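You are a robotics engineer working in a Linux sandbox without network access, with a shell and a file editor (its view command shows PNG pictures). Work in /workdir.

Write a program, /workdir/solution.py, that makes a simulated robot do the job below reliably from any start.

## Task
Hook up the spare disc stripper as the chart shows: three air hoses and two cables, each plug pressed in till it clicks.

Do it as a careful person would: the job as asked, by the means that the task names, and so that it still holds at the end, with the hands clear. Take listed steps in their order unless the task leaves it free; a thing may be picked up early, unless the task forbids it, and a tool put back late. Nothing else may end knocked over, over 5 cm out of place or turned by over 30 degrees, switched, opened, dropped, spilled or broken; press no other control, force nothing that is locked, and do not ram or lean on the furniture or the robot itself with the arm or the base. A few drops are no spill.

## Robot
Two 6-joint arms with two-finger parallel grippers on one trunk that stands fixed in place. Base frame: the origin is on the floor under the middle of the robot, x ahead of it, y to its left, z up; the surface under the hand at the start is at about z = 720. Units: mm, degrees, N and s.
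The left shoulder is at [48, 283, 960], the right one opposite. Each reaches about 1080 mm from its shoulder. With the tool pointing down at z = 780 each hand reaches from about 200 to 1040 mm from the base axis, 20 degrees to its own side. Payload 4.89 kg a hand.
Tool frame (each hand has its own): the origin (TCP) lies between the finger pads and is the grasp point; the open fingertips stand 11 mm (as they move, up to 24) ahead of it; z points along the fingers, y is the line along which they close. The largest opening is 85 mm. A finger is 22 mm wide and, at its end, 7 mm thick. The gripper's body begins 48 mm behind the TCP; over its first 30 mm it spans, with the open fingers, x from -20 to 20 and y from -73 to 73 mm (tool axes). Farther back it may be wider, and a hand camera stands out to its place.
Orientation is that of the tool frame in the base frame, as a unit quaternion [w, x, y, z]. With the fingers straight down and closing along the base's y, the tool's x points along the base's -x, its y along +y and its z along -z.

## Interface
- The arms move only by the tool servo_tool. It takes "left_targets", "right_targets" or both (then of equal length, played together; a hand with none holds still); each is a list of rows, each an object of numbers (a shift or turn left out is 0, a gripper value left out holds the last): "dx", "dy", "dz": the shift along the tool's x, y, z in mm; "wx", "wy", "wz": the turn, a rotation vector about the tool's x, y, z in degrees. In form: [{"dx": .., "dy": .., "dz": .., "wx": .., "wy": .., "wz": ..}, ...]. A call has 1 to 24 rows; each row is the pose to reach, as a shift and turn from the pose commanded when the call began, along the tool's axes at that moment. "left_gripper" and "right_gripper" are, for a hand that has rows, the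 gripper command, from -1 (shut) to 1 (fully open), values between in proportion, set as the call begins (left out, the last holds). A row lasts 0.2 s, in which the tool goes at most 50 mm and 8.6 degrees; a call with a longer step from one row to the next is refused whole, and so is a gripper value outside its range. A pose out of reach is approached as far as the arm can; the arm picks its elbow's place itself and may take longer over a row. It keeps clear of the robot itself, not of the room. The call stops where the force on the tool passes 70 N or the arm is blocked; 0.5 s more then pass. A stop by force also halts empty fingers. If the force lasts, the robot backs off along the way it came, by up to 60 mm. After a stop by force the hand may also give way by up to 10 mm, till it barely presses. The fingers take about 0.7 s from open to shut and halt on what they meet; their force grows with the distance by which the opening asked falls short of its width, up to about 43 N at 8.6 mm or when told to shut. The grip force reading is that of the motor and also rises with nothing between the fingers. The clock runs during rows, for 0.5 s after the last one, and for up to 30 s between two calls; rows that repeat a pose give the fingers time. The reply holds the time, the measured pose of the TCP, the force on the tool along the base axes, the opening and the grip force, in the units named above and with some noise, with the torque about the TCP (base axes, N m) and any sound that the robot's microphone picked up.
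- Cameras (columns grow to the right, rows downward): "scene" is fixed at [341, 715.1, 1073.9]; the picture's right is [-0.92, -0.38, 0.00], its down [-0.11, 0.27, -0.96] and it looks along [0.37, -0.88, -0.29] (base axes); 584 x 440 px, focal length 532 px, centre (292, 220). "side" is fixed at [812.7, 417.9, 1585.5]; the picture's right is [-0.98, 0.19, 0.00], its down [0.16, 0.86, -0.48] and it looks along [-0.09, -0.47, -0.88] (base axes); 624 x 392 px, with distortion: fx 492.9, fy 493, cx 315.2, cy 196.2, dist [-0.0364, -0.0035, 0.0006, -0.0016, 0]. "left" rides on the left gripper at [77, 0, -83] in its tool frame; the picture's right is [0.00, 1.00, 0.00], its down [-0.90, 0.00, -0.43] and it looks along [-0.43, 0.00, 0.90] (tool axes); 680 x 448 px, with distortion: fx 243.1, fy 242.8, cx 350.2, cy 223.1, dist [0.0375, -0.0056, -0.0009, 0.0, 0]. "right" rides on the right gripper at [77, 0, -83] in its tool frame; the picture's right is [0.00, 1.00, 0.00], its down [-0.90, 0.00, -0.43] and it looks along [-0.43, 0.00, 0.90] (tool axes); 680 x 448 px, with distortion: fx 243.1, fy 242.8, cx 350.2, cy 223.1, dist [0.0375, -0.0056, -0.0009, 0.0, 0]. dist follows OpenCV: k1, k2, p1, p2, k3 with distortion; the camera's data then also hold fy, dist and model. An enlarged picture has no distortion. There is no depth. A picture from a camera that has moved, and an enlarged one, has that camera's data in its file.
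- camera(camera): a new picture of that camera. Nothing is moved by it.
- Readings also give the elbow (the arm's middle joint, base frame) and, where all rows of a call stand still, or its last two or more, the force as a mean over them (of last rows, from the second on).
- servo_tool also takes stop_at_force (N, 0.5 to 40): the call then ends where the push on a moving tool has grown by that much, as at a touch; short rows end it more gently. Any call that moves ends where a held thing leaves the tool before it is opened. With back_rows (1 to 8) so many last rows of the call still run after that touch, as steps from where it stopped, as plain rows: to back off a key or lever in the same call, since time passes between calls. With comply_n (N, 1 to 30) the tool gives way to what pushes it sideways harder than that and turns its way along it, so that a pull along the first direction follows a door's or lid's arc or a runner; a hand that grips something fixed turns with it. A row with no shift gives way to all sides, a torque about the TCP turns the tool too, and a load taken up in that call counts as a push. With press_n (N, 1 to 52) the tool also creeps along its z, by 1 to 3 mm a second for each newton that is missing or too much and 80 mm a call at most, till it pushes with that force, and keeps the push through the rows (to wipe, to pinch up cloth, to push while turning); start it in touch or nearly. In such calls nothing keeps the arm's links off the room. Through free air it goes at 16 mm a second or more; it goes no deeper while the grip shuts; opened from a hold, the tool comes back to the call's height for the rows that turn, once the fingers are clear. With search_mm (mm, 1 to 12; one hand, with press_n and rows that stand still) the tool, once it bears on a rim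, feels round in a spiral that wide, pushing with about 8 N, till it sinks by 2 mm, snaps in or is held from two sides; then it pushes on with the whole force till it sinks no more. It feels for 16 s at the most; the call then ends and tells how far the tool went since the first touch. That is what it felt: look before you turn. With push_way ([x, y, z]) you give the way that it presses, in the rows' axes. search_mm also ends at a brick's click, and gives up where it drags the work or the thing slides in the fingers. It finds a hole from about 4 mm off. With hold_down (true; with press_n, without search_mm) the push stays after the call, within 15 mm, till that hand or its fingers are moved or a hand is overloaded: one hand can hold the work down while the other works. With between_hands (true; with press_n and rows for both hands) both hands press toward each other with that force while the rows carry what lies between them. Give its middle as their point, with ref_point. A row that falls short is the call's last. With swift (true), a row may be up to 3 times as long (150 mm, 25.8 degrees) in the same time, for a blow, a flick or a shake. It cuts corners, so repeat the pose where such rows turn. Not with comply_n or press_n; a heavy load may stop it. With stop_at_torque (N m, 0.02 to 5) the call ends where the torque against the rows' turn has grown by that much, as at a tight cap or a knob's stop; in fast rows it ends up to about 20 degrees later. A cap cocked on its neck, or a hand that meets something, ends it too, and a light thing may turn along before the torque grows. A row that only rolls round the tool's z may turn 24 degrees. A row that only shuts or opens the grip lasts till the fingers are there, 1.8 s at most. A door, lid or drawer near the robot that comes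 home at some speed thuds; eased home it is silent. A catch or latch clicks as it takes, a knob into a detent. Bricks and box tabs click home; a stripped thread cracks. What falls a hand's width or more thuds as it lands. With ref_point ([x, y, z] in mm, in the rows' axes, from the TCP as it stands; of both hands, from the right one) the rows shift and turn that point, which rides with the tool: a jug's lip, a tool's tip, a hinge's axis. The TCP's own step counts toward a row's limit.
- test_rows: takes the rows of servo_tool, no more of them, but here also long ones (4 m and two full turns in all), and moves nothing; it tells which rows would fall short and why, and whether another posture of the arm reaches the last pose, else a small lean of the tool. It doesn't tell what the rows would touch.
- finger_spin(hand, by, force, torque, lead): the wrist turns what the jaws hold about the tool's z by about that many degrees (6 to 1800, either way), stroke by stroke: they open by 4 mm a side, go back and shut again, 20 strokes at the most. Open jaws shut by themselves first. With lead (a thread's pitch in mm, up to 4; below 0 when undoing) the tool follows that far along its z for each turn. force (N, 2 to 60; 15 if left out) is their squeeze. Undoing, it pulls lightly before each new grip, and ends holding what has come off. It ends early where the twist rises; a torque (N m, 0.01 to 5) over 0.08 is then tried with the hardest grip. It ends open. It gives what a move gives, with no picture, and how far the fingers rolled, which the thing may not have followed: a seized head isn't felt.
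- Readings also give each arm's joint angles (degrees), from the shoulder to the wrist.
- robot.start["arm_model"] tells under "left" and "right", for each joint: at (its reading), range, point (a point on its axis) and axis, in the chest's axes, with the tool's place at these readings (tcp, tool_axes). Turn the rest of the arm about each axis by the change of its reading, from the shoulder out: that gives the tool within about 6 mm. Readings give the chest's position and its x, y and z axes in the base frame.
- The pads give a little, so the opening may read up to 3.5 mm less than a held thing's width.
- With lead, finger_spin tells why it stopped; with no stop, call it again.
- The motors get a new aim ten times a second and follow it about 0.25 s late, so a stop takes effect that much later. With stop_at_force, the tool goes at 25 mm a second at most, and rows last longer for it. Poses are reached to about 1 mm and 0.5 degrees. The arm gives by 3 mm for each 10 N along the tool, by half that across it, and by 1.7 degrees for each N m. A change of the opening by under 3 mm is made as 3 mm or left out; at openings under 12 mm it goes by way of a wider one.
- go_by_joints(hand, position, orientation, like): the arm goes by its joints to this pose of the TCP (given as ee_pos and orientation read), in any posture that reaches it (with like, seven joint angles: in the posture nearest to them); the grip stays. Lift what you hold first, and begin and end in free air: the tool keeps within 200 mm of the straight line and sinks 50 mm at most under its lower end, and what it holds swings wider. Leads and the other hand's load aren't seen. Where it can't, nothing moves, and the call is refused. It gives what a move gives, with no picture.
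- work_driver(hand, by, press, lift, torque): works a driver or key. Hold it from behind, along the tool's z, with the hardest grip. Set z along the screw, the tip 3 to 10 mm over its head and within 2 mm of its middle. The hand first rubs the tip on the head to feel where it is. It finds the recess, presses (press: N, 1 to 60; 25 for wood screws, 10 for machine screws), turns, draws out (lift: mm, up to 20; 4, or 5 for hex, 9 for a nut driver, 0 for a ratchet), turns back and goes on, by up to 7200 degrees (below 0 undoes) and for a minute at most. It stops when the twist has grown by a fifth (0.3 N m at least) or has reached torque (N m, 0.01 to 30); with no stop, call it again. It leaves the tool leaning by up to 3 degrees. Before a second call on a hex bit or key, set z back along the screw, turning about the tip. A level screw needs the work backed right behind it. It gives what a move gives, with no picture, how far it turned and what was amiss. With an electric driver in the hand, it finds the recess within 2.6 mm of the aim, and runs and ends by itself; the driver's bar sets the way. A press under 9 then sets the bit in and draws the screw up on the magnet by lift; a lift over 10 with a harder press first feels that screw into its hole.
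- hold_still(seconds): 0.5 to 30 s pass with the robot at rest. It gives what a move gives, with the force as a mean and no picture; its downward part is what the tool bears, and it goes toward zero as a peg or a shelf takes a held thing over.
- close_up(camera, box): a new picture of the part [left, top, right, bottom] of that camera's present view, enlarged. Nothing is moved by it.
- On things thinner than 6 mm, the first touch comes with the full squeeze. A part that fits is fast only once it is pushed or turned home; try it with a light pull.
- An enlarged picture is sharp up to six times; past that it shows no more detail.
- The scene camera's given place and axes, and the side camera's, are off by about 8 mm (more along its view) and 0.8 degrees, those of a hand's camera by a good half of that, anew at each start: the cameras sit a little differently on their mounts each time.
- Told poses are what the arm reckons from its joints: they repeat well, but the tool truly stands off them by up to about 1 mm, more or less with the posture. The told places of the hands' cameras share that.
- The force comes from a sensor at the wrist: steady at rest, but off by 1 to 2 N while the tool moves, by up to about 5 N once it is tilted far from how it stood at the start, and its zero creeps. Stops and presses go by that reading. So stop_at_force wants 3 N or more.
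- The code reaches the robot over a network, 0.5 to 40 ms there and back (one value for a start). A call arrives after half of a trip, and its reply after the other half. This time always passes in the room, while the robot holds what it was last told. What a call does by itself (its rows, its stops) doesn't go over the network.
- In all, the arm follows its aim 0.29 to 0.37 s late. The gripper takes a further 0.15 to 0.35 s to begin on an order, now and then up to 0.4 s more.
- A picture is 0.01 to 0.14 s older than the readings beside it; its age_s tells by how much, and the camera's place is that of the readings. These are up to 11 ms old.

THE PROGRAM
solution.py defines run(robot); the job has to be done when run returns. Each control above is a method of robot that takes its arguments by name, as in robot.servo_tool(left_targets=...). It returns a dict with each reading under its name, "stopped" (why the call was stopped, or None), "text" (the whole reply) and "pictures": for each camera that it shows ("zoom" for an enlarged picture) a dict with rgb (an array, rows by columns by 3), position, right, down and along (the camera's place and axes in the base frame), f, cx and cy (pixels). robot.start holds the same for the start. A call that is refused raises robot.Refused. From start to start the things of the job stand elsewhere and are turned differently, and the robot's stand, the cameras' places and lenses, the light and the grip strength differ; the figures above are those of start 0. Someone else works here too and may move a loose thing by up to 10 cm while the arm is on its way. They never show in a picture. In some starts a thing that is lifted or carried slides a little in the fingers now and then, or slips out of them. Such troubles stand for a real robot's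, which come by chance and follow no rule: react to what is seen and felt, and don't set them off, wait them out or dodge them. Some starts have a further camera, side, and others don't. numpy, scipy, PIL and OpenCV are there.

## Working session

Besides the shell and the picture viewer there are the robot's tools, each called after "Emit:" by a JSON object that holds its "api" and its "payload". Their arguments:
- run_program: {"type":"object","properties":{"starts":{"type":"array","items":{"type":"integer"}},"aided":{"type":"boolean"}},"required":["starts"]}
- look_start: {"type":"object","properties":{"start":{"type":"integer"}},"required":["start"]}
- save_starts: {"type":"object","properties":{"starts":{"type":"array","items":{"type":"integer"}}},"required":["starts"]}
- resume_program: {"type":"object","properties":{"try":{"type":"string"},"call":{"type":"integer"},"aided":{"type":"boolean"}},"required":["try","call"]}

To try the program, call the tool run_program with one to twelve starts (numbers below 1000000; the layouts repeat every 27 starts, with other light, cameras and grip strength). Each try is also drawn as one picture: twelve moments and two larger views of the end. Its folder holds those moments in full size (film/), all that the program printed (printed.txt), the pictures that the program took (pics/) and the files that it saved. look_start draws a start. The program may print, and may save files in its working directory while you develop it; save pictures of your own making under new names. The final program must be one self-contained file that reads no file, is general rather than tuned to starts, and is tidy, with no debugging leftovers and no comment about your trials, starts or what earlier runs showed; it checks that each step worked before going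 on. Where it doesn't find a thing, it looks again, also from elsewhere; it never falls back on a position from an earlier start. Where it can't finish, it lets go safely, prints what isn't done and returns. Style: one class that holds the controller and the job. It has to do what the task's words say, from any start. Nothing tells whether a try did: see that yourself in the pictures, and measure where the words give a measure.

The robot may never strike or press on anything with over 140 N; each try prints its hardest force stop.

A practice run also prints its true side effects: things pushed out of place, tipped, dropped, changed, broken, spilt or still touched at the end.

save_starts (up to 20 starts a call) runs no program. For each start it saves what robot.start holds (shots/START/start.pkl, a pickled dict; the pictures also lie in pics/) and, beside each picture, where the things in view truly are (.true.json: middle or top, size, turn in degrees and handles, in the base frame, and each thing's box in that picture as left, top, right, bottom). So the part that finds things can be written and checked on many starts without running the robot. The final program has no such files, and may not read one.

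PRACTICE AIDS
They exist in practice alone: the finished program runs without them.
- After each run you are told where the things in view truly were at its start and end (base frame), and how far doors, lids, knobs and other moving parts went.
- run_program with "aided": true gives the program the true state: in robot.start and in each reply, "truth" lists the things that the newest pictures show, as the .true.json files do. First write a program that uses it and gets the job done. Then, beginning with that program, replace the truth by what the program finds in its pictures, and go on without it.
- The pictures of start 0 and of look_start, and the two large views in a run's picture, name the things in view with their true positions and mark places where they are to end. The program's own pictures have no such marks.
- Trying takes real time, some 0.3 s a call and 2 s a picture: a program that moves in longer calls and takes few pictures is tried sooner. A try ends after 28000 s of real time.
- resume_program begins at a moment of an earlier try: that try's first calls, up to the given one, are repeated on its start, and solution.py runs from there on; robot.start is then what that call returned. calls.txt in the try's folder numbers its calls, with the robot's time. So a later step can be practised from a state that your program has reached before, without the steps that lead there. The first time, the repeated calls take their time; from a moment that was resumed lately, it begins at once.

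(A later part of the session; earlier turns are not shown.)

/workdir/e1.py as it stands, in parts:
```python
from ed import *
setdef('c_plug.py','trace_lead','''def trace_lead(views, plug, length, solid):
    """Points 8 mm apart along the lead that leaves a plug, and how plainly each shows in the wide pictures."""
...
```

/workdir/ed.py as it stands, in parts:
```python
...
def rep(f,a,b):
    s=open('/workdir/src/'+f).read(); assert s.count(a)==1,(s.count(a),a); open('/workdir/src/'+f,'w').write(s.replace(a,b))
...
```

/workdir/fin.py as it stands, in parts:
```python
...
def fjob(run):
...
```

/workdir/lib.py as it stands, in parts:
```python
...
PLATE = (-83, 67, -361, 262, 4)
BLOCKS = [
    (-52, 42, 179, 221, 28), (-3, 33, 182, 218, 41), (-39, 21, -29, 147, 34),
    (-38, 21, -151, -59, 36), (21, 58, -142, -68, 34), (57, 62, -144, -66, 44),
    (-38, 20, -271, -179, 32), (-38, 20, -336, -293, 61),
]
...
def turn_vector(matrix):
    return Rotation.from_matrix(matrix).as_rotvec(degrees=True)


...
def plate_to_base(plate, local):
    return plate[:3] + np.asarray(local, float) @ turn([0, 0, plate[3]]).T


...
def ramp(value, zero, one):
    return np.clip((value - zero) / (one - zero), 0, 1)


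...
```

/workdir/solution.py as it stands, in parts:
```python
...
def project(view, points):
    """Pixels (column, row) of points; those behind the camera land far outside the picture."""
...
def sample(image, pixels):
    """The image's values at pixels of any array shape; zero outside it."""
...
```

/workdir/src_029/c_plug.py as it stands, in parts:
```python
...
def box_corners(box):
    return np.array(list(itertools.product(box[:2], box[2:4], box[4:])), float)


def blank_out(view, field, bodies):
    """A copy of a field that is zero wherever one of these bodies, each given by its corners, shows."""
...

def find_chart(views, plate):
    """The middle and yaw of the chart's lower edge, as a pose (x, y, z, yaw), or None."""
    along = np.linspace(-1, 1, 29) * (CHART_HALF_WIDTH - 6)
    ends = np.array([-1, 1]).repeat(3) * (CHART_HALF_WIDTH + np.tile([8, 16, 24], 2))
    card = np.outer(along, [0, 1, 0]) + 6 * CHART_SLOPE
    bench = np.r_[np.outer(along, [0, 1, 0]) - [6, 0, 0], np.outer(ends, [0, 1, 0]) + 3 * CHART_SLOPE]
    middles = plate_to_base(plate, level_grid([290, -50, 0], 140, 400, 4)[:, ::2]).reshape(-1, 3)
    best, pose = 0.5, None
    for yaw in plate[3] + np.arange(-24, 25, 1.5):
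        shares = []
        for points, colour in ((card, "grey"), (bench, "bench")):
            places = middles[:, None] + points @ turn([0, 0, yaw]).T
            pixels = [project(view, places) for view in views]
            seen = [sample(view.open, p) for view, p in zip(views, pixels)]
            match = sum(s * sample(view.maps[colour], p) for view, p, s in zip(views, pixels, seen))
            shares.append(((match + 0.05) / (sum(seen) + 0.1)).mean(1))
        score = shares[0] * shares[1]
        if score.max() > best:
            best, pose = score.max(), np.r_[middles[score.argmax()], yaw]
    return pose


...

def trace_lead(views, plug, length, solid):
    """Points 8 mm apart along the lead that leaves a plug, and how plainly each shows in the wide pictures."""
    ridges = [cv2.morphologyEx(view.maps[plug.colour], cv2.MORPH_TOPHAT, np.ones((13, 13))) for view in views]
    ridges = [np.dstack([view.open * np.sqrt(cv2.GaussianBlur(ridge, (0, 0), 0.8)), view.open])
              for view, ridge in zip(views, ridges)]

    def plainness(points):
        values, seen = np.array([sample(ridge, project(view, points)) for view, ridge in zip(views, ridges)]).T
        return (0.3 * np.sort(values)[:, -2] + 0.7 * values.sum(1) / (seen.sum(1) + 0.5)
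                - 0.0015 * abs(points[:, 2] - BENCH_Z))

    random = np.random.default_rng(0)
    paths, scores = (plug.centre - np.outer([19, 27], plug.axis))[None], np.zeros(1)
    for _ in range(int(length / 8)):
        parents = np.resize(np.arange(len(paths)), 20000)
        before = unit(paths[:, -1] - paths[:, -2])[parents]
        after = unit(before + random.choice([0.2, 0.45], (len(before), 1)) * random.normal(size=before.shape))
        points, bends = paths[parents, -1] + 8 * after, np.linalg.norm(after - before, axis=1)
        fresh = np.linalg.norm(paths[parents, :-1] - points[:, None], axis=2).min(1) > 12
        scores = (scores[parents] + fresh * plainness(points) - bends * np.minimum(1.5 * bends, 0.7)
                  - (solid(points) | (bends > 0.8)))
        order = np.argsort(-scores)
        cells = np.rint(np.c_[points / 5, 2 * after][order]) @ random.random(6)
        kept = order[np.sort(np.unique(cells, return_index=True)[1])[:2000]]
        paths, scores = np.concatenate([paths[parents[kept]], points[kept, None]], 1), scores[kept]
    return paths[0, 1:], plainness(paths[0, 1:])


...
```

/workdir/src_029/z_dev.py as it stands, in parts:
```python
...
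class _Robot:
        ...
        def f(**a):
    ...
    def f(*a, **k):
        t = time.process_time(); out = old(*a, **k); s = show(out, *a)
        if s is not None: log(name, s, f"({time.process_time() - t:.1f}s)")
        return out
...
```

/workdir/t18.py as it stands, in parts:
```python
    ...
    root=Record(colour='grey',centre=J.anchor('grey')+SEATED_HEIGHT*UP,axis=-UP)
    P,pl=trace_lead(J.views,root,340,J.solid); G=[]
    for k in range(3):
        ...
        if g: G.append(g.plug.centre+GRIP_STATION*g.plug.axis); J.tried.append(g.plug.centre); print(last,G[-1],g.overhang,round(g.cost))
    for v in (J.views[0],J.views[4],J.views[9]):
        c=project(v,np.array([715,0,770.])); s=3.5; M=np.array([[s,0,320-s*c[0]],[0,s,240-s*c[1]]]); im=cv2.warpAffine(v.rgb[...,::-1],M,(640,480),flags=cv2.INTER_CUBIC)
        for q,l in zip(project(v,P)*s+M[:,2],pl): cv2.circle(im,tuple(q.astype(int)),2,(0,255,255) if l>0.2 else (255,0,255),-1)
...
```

```bash
cd /workdir && sed -n 121,175p src/c_plug.py && python3 - <<'E'
from ed import *
rep('c_plug.py','''    ridges = [cv2.morphologyEx(view.maps[plug.colour], cv2.MORPH_TOPHAT, np.ones((13, 13))) for view in views]
    ridges = [np.dstack([view.open * np.sqrt(cv2.GaussianBlur(ridge, (0, 0), 0.8)), view.open])
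              for view, ridge in zip(views, ridges)]
''','''    steel = [PLATE] + BLOCKS if plug.colour == "grey" else []
    ridges = []
    for view in views:
        field = blank_out(view, np.ones_like(view.open), [plate_to_base(plate, solid_corners(box)) for box in steel])
        field = view.open * cv2.erode(field, np.ones((3, 3)))
        ridge = cv2.morphologyEx(view.maps[plug.colour] * field, cv2.MORPH_TOPHAT, np.ones((13, 13)))
        ridges.append(np.dstack([field * np.sqrt(cv2.GaussianBlur(ridge, (0, 0), 0.8)), field]))
''')
rep('c_plug.py','def trace_lead(views, plug, length, solid):','def trace_lead(views, plug, length, plate, solid):')
E
grep -n "trace_lead\|box_corners" src/*.py
```

```text
def plug_guesses(views, colour, plate, allowed, lookalikes):
    """Likely plugs of one colour in wide pictures, the likeliest first; lookalikes are local boxes to pass over."""
    floor = plate_to_base(plate, level_grid([60, -50, BODY_RADIUS], 332, 620, 4))
    space = floor[:, :, None] + np.arange(0, 80, 6.0)[:, None] * UP
    pixels = [project(view, space) for view in views]
    fields = [blank_out(view, view.open, [plate_to_base(plate, box_corners((*box[:4], 0, box[4])))
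                                          for box in lookalikes]) for view in views]
    seen = [sample(field, p) for field, p in zip(fields, pixels)]

    def bodies(view):
        own = view.maps[colour]
        return cv2.GaussianBlur(cv2.morphologyEx(own, cv2.MORPH_TOPHAT, np.ones((25, 25))), (0, 0), 3)

    def pins(view):
        light = cv2.GaussianBlur(view.light, (0, 0), 1.2)
        return 1 - light / (cv2.morphologyEx(light, cv2.MORPH_CLOSE, np.ones((15, 15))) + 8)

    guesses, directions = [], sphere_directions(260)
    for feature, station, count in [(bodies, BODY_MIDDLE, 25)] + [(pins, 15.5, 60)] * (colour in CABLES):
        votes = sum(s * sample(feature(view), p) for view, p, s in zip(views, pixels, seen))
        votes = votes / (sum(seen) + 0.3) - 0.002 * (space[..., 2] - BENCH_Z)
        peaks = (votes == ndimage.maximum_filter(votes, 5)) & (votes > 0.15)
        anchors = space[peaks][np.argsort(-votes[peaks])]
        for anchor in anchors[allowed(anchors)][:count]:
            clear = [view for view in views if in_sight(view, anchor) and not behind_block(view, anchor, plate)]
            if clear:
                guess = best_likeness(clear, colour, anchor - station * directions, directions)
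                guess.likeness -= 0.1 / len(clear)
                guesses.append(guess)
    return sorted(guesses, key=lambda guess: -guess.likeness)


def base_to_plate(plate, points):
    return (np.asarray(points) - plate[:3]) @ turn([0, 0, plate[3]])


def box_distance(local, boxes):
    """Distance of local points from the nearest of these boxes; below zero inside one."""
    nearest = np.full(local.shape[:-1], np.inf)
    for x0, x1, y0, y1, top in boxes:
        x, y = np.maximum(x0 - local[..., 0], local[..., 0] - x1), np.maximum(y0 - local[..., 1], local[..., 1] - y1)
        nearest = np.minimum(nearest, np.maximum(np.maximum(x, y), local[..., 2] - top))
    return nearest


def seated_box(name):
    x, y, top = SOCKETS[name]
    return x - 8, x + 8, y - 8, y + 8, top + 36


def behind_block(view, point, plate):
    ray = point + np.arange(6, 120, 3.0)[:, None] * unit(view.origin - point)
    return box_distance(base_to_plate(plate, ray), BLOCKS).min() < 0


src/c_plug.py:36:def box_corners(box):
src/c_plug.py:126:    fields = [blank_out(view, view.open, [plate_to_base(plate, box_corners((*box[:4], 0, box[4])))
src/c_plug.py:296:    view.open = blank_out(view, view.open, [socket + box_corners((-8, 8, -8, 8, -20, -4))])
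src/c_plug.py:328:def trace_lead(views, plug, length, plate, solid):
src/c_plug.py:378:    return blank_out(view, field, [pose[0] + box_corners(box) @ pose[1].T for box in hand_boxes(opening)[:-3]])
src/d_job.py:389:        way = np.sign(plug.centre[1] - trace_lead(self.views, plug, 160, self.solid)[0][-1, 1])
src/d_job.py:403:        traces = [trace_lead(self.views, plug, 140, self.solid) for plug in plugs]
src/d_job.py:406:            points, plainness = trace_lead(self.views, root, LEAD_LENGTH[colour], self.solid)
```

```bash
cd /workdir && python3 - <<'E'
from ed import *
rep('c_plug.py','''        field = blank_out(view, np.ones_like(view.open), [plate_to_base(plate, solid_corners(box)) for box in steel])
        field = view.open * cv2.erode(field, np.ones((3, 3)))
''','''        field = cv2.erode(field_beside(view, plate, steel), np.ones((3, 3)))
''')
rep('c_plug.py','''    fields = [blank_out(view, view.open, [plate_to_base(plate, box_corners((*box[:4], 0, box[4])))
                                          for box in lookalikes]) for view in views]
    seen = [sample(field, p) for field, p in zip(fields, pixels)]
''','''    seen = [sample(field_beside(view, plate, lookalikes), p) for view, p in zip(views, pixels)]
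''')
rep('c_plug.py','''def find_chart(views, plate):''','''def field_beside(view, plate, boxes):
    """A view's open field, less where these local boxes show."""
    return blank_out(view, view.open, [plate_to_base(plate, box_corners((*box[:4], 0, box[4]))) for box in boxes])


def find_chart(views, plate):''')
rep('d_job.py','plug, 160, self.solid)','plug, 160, self.plate, self.solid)')
rep('d_job.py','plug, 140, self.solid)','plug, 140, self.plate, self.solid)')
rep('d_job.py','LEAD_LENGTH[colour], self.solid)','LEAD_LENGTH[colour], self.plate, self.solid)')
E
sed -i 's/root,340,J.solid/root,340,J.plate,J.solid/' t18.py; sh build.sh && time python3 t18.py; cp final_029.py solution.py
```

```text
1423 lines
317 [767.   3. 733.] 31 45
317 [773.  64. 743.] 95 46
317 [776.  79. 748.] 111 51
430 [690.  29. 866.] 63 55
430 [702.  39. 863.] 79 58
430 [730.  45. 851.] 111 71
594 [ 765. -105.  726.] 31 62
594 [765.   4. 730.] 143 102
594 [ 765. -105.  726.] 31 102
real	0m32.800s
user	0m32.421s
sys	0m0.600s
```

View /workdir/tmp/m.png

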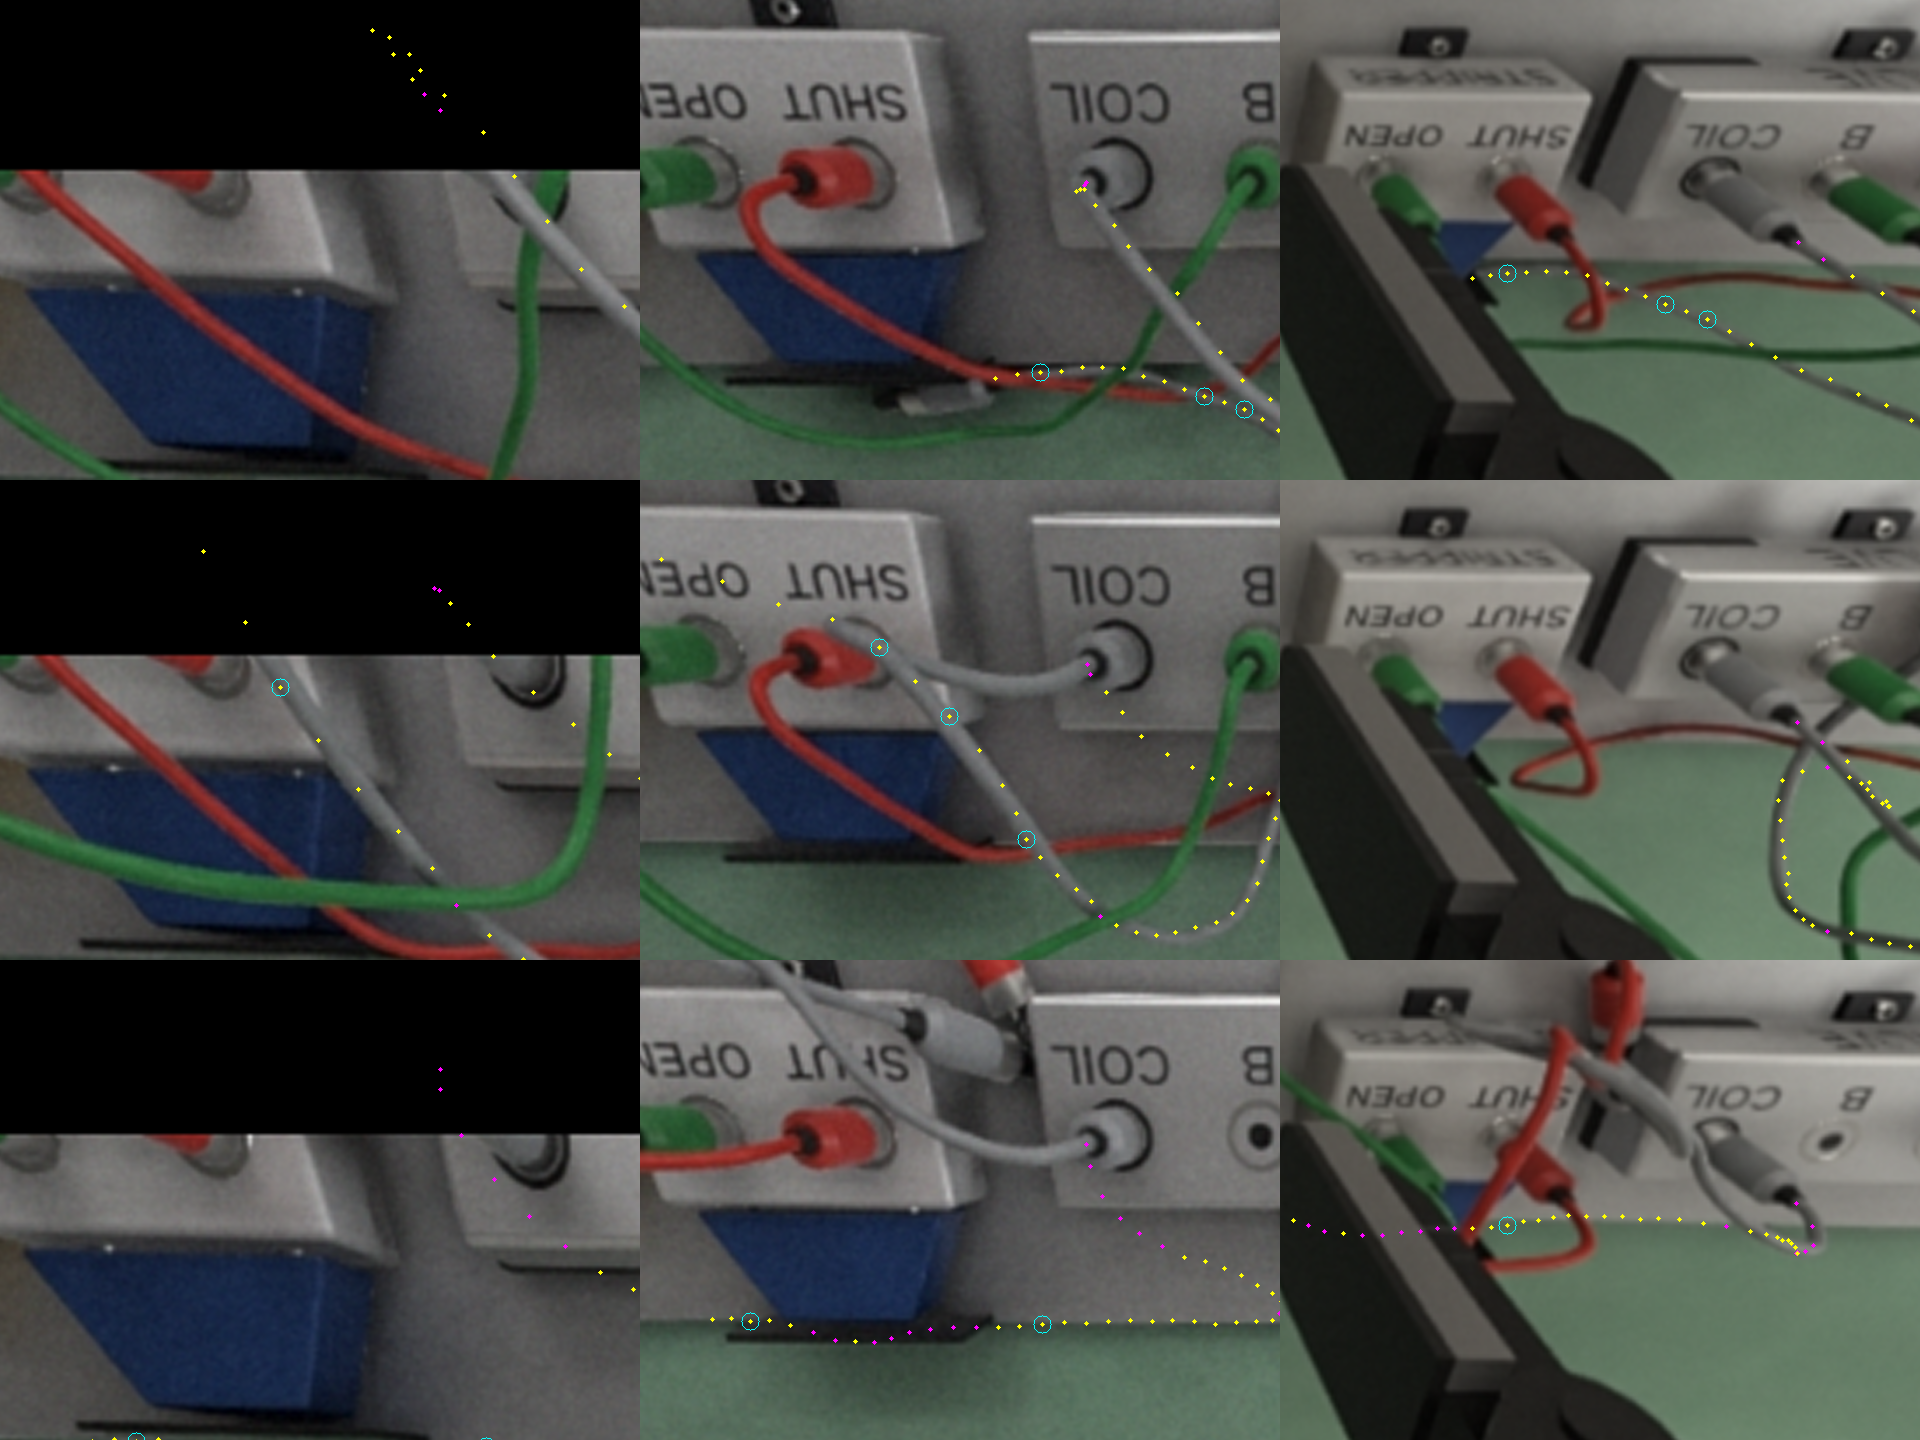

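```bash
cd /workdir && python3 - <<'E'
from ed import *
rep('c_plug.py','''steel), np.ones((3, 3)))
        ridge = cv2.morphologyEx(view.maps[plug.colour] * field,''','''steel), np.ones((5, 5)))
        ridge = cv2.morphologyEx(view.maps[plug.colour],''')
E
sh build.sh && python3 t18.py; cp final_029.py solution.py
cat > t21.py <<'E'
from fin import *
J,view,W=fjob('029_start767585'); T=[]
for n in [n for n in W if n<=594][-10:]:
    v=view(n); f=cv2.erode(field_beside(v,J.plate,[PLATE]+BLOCKS),np.ones((5,5))); r=cv2.morphologyEx(v.maps['grey'],cv2.MORPH_TOPHAT,np.ones((13,13))); r=f*np.sqrt(cv2.GaussianBlur(r,(0,0),0.8))
    im=(v.rgb[...,::-1]*(0.4+0.6*f[...,None])).astype(np.uint8); im[...,2]=np.maximum(im[...,2],255*r)
    c=project(v,np.array([715,0,770.])); s=2.2; M=np.array([[s,0,240-s*c[0]],[0,s,180-s*c[1]]]); T.append(cv2.warpAffine(im,M,(480,360)))
T+=[T[0]*0]*2
cv2.imwrite('tmp/m2.png',np.vstack([np.hstack(T[i:i+4]) for i in range(0,len(T),4)]))
E
python3 t21.py
```

```text
1423 lines
317 [773.  64. 742.] 95 53
317 [750.  30. 761.] 47 54
317 [782.  91. 755.] 127 55
430 [699.  34. 867.] 79 60
430 [673.  -1. 884.] 31 69
430 [712.  43. 863.] 95 74
594 [ 609. -115.  774.] 95 77
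594 [ 607. -129.  766.] 79 82
594 [ 614. -103.  783.] 111 104
```

View /workdir/tmp/m2.png

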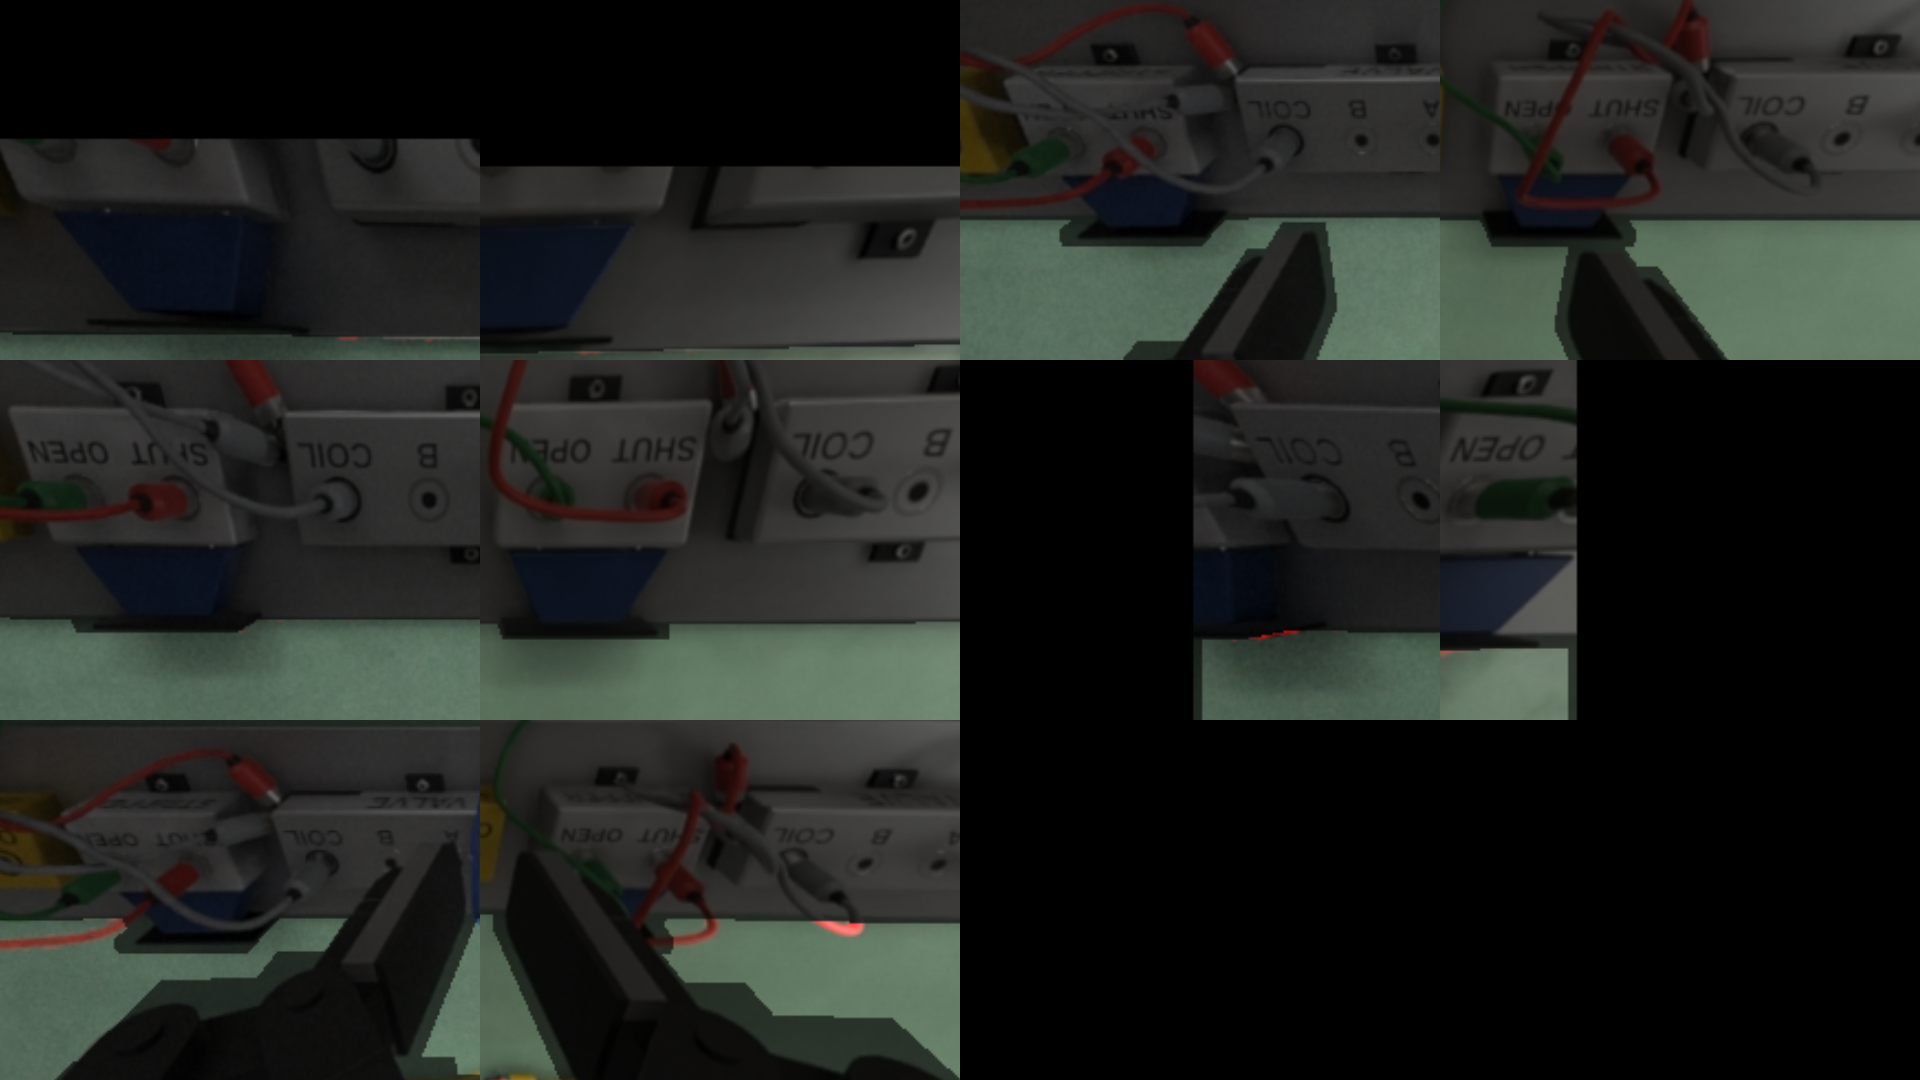

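```bash
cd /workdir && sed -i 's/np.array(\[715,0,770.\])); s=3.5/np.array([690,-20,770.])); s=2.0/; s/(J.views\[0\],J.views\[4\],J.views\[9\])/(J.views[3],J.views[4],J.views[9])/' t18.py && python3 t18.py
```

```text
317 [773.  64. 742.] 95 53
317 [750.  30. 761.] 47 54
317 [782.  91. 755.] 127 55
430 [699.  34. 867.] 79 60
430 [673.  -1. 884.] 31 69
430 [712.  43. 863.] 95 74
594 [ 609. -115.  774.] 95 77
594 [ 607. -129.  766.] 79 82
594 [ 614. -103.  783.] 111 104
```

View /workdir/tmp/m.png

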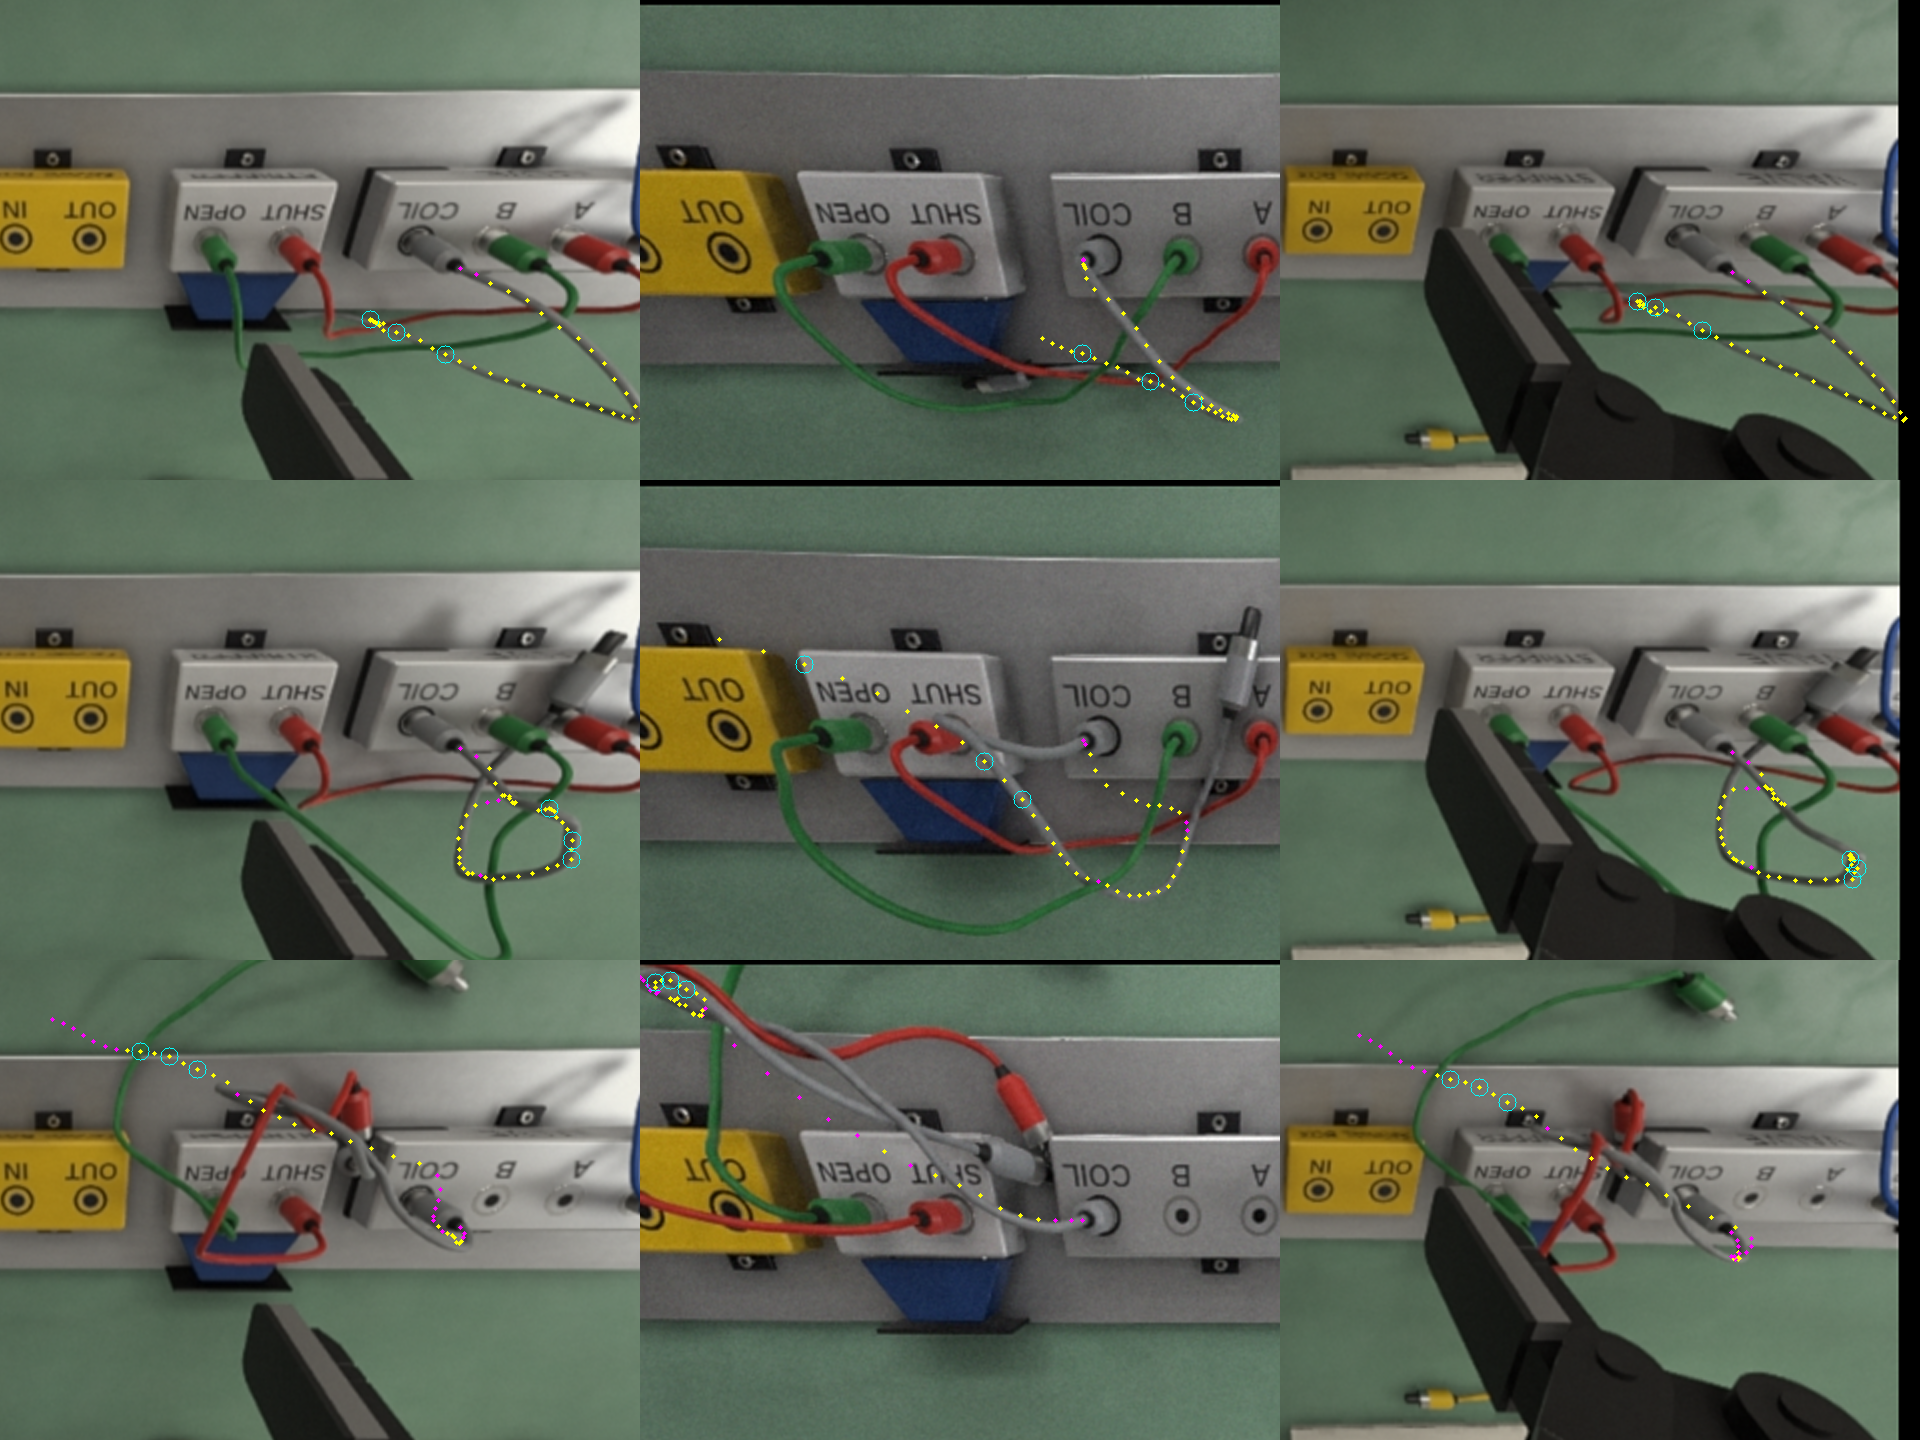

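```bash
cd /workdir && python3 - <<'E'
from ed import *
rep('c_plug.py','(0, 0), 0.8)), field]))','(0, 0), 0.8)), view.open]))')
E
sh build.sh && python3 t18.py; cp final_029.py solution.py; grep -h "pop" runs/*/log.txt | cut -c1-220 | head -20
```

```text
1423 lines
317 [774.  73. 747.] 111 47
317 [778.  86. 755.] 127 55
317 [770.  59. 742.] 95 59
430 [749. 115. 760.] 47 63
430 [741. 105. 770.] 31 65
430 [757. 128. 754.] 63 77
594 [628. -72. 810.] 175 138
594 [628. -72. 810.] 175 178
594 [628. -72. 810.] 175 218
[2266 c3154]     servo left {} [769.0, 120.0, 868.6] [-0.2, -0.6, -1.3] open 2.3 None ['heard: pop']
[386 c238]     servo left {} [662.5, -70.2, 870.6] [0.8, 1.8, 0.3] open 16.0 None ['heard: pop']
[1104 c793]     servo right {} [721.3, -29.1, 869.4] [-1.3, 0.1, 0.4] open 3.6 None ['heard: pop']
[1200 c887]     servo right {} [589.5, 0.7, 877.1] [-0.1, -0.1, 0.3] open 3.1 None ['heard: pop']
```

View /workdir/tmp/m.png

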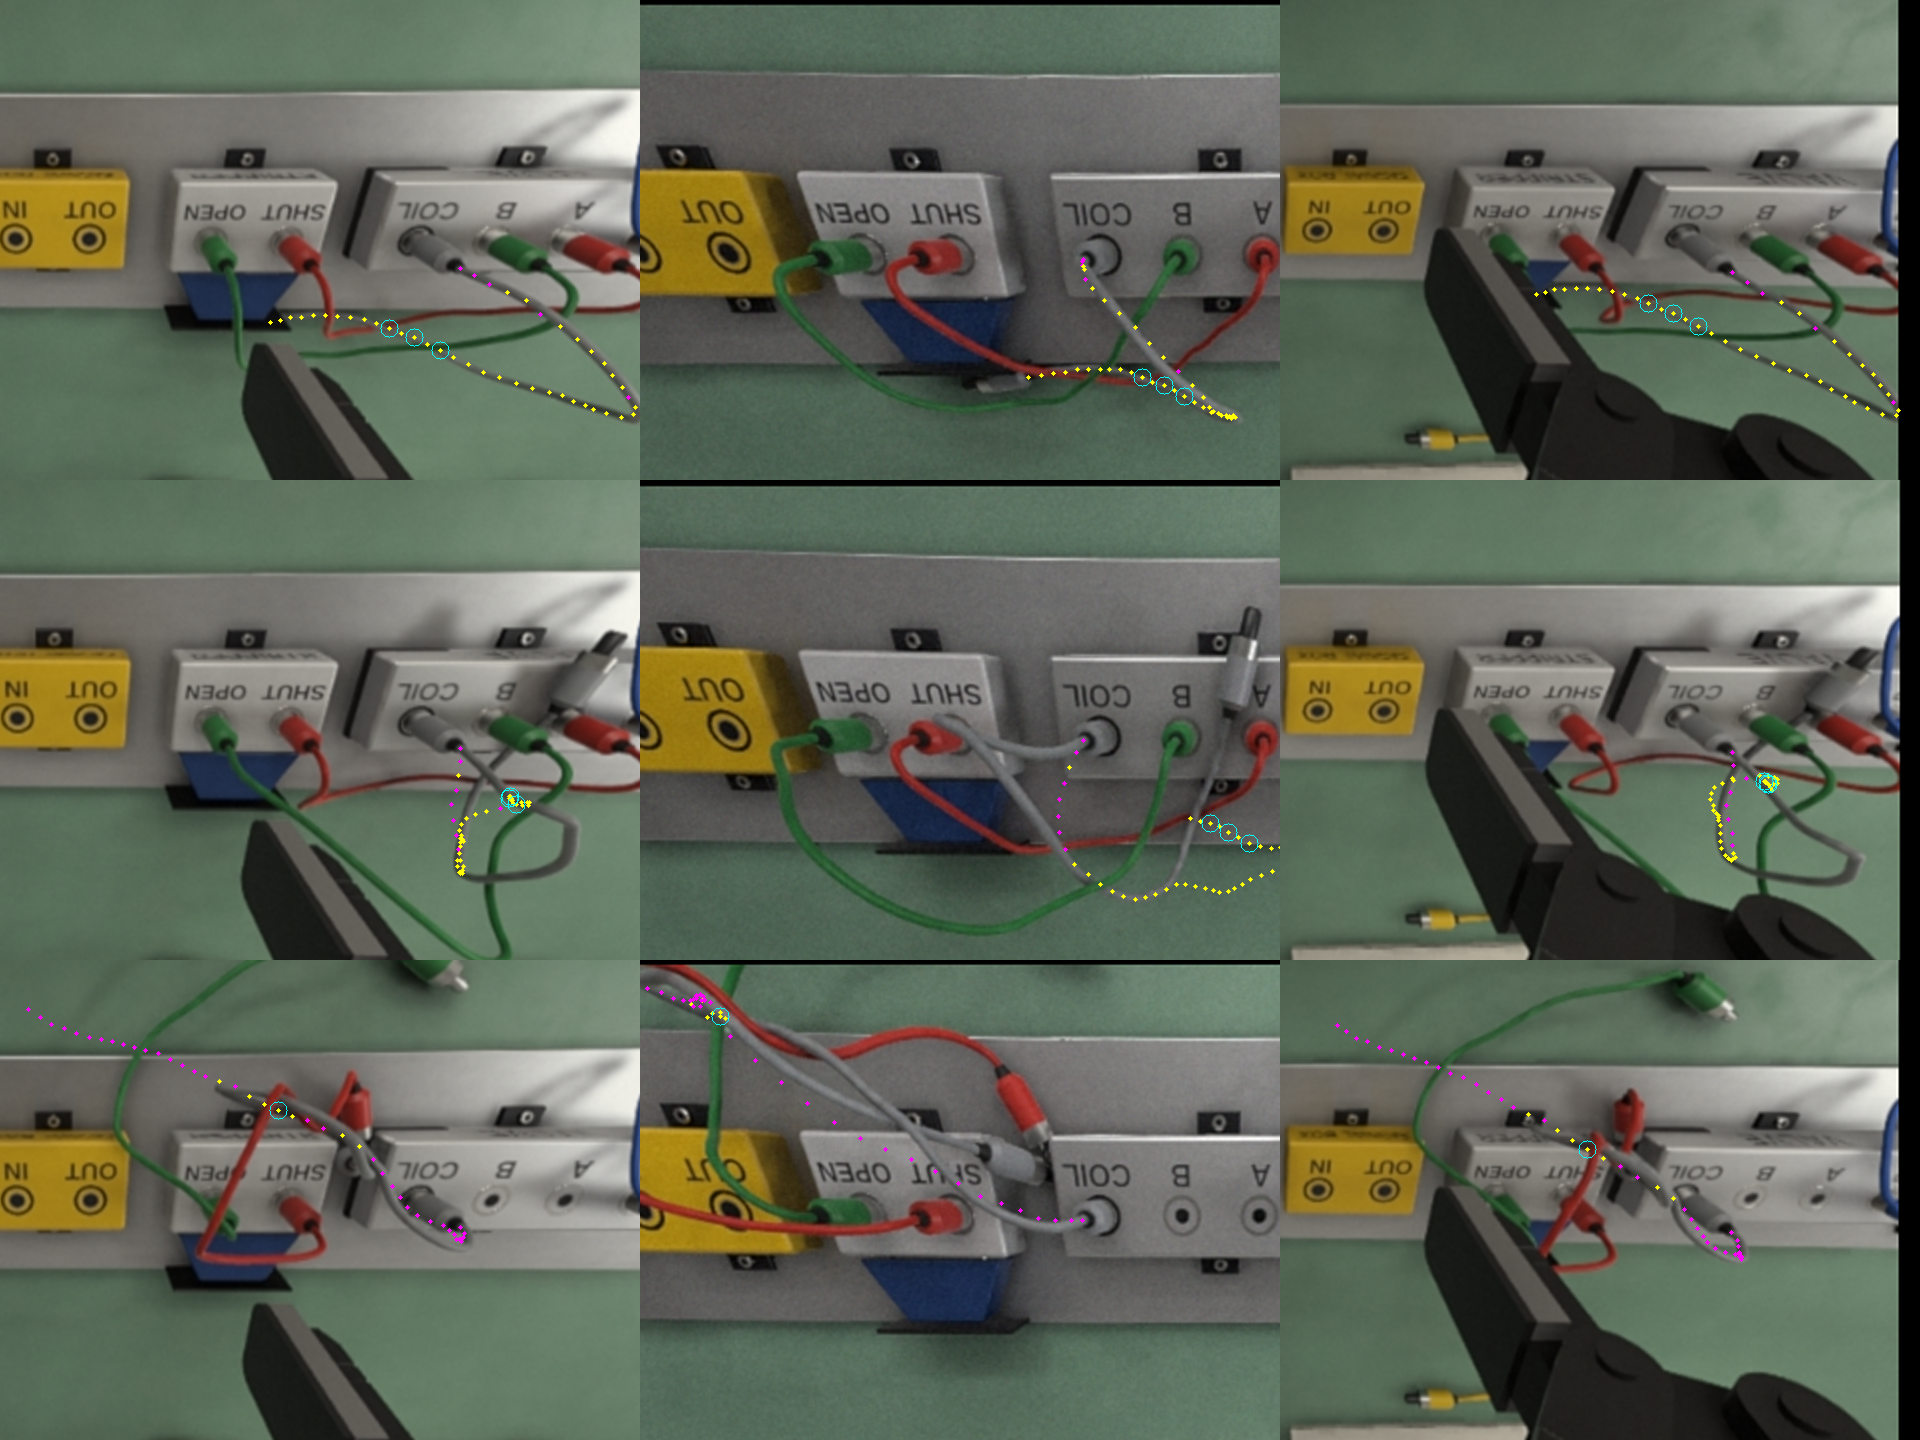

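```bash
cd /workdir && cat > t22.py <<'E'
from fin import *
J,view,W=fjob('029_start767585'); T=[]
V={n:view(n) for n in W if 17<=n<=317}
def ref(v): return next((n,u) for n,u in V.items() if np.linalg.norm(u.origin-v.origin)<5)
for n in [n for n in W if n<=594][-8:-2]+[n for n in W if n<=430][-8:-2]:
    v=view(n); k,u=ref(v); print(n,k,(u.origin-v.origin).round(2),turn_vector(u.axes.T@v.axes).round(2))
    d=np.linalg.norm(cv2.GaussianBlur(v.logs-u.logs,(0,0),0.8),axis=2)
    c=project(v,np.array([690,-20,770.])); s=1.5; M=np.array([[s,0,240-s*c[0]],[0,s,130-s*c[1]]])
    T+=[cv2.warpAffine(v.rgb[...,::-1],M,(480,260)),cv2.warpAffine((255*ramp(d,0,0.6)*v.maps['grey']).astype(np.uint8)[...,None].repeat(3,2),M,(480,260))]
cv2.imwrite('tmp/m.png',np.vstack([np.hstack(T[i:i+4]) for i in range(0,len(T),4)]))
E
python3 t22.py
```

```text
567 20 [-0.3 -1.1  0.2] [ 0.13 -0.15  0.36]
568 21 [-0.29 -0.98 -1.29] [ 0.25 -0.3   0.08]
576 299 [ 0.77 -0.23 -1.61] [ 0.09 -0.07 -0.5 ]
577 300 [ 0.69 -1.29 -0.22] [-0.22 -0.31 -0.42]
586 308 [0.45 0.62 0.51] [-0.39  0.17  0.09]
587 309 [ 0.31 -0.69  1.3 ] [ 0.08 -0.06  0.22]
402 20 [ 0.01 -1.39  0.9 ] [-0.01 -0.01  0.3 ]
403 21 [-0.38 -1.08 -1.89] [ 0.43 -0.48 -0.4 ]
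412 299 [-0.14  0.29 -1.51] [ 0.19  0.13 -0.54]
413 300 [ 0.19 -0.81 -0.61] [-0.21  0.11 -0.01]
422 308 [-0.35 -0.08  0.01] [-0.26 -0.02  0.43]
423 309 [0.19 0.1  0.89] [-0.17  0.01 -0.06]
```

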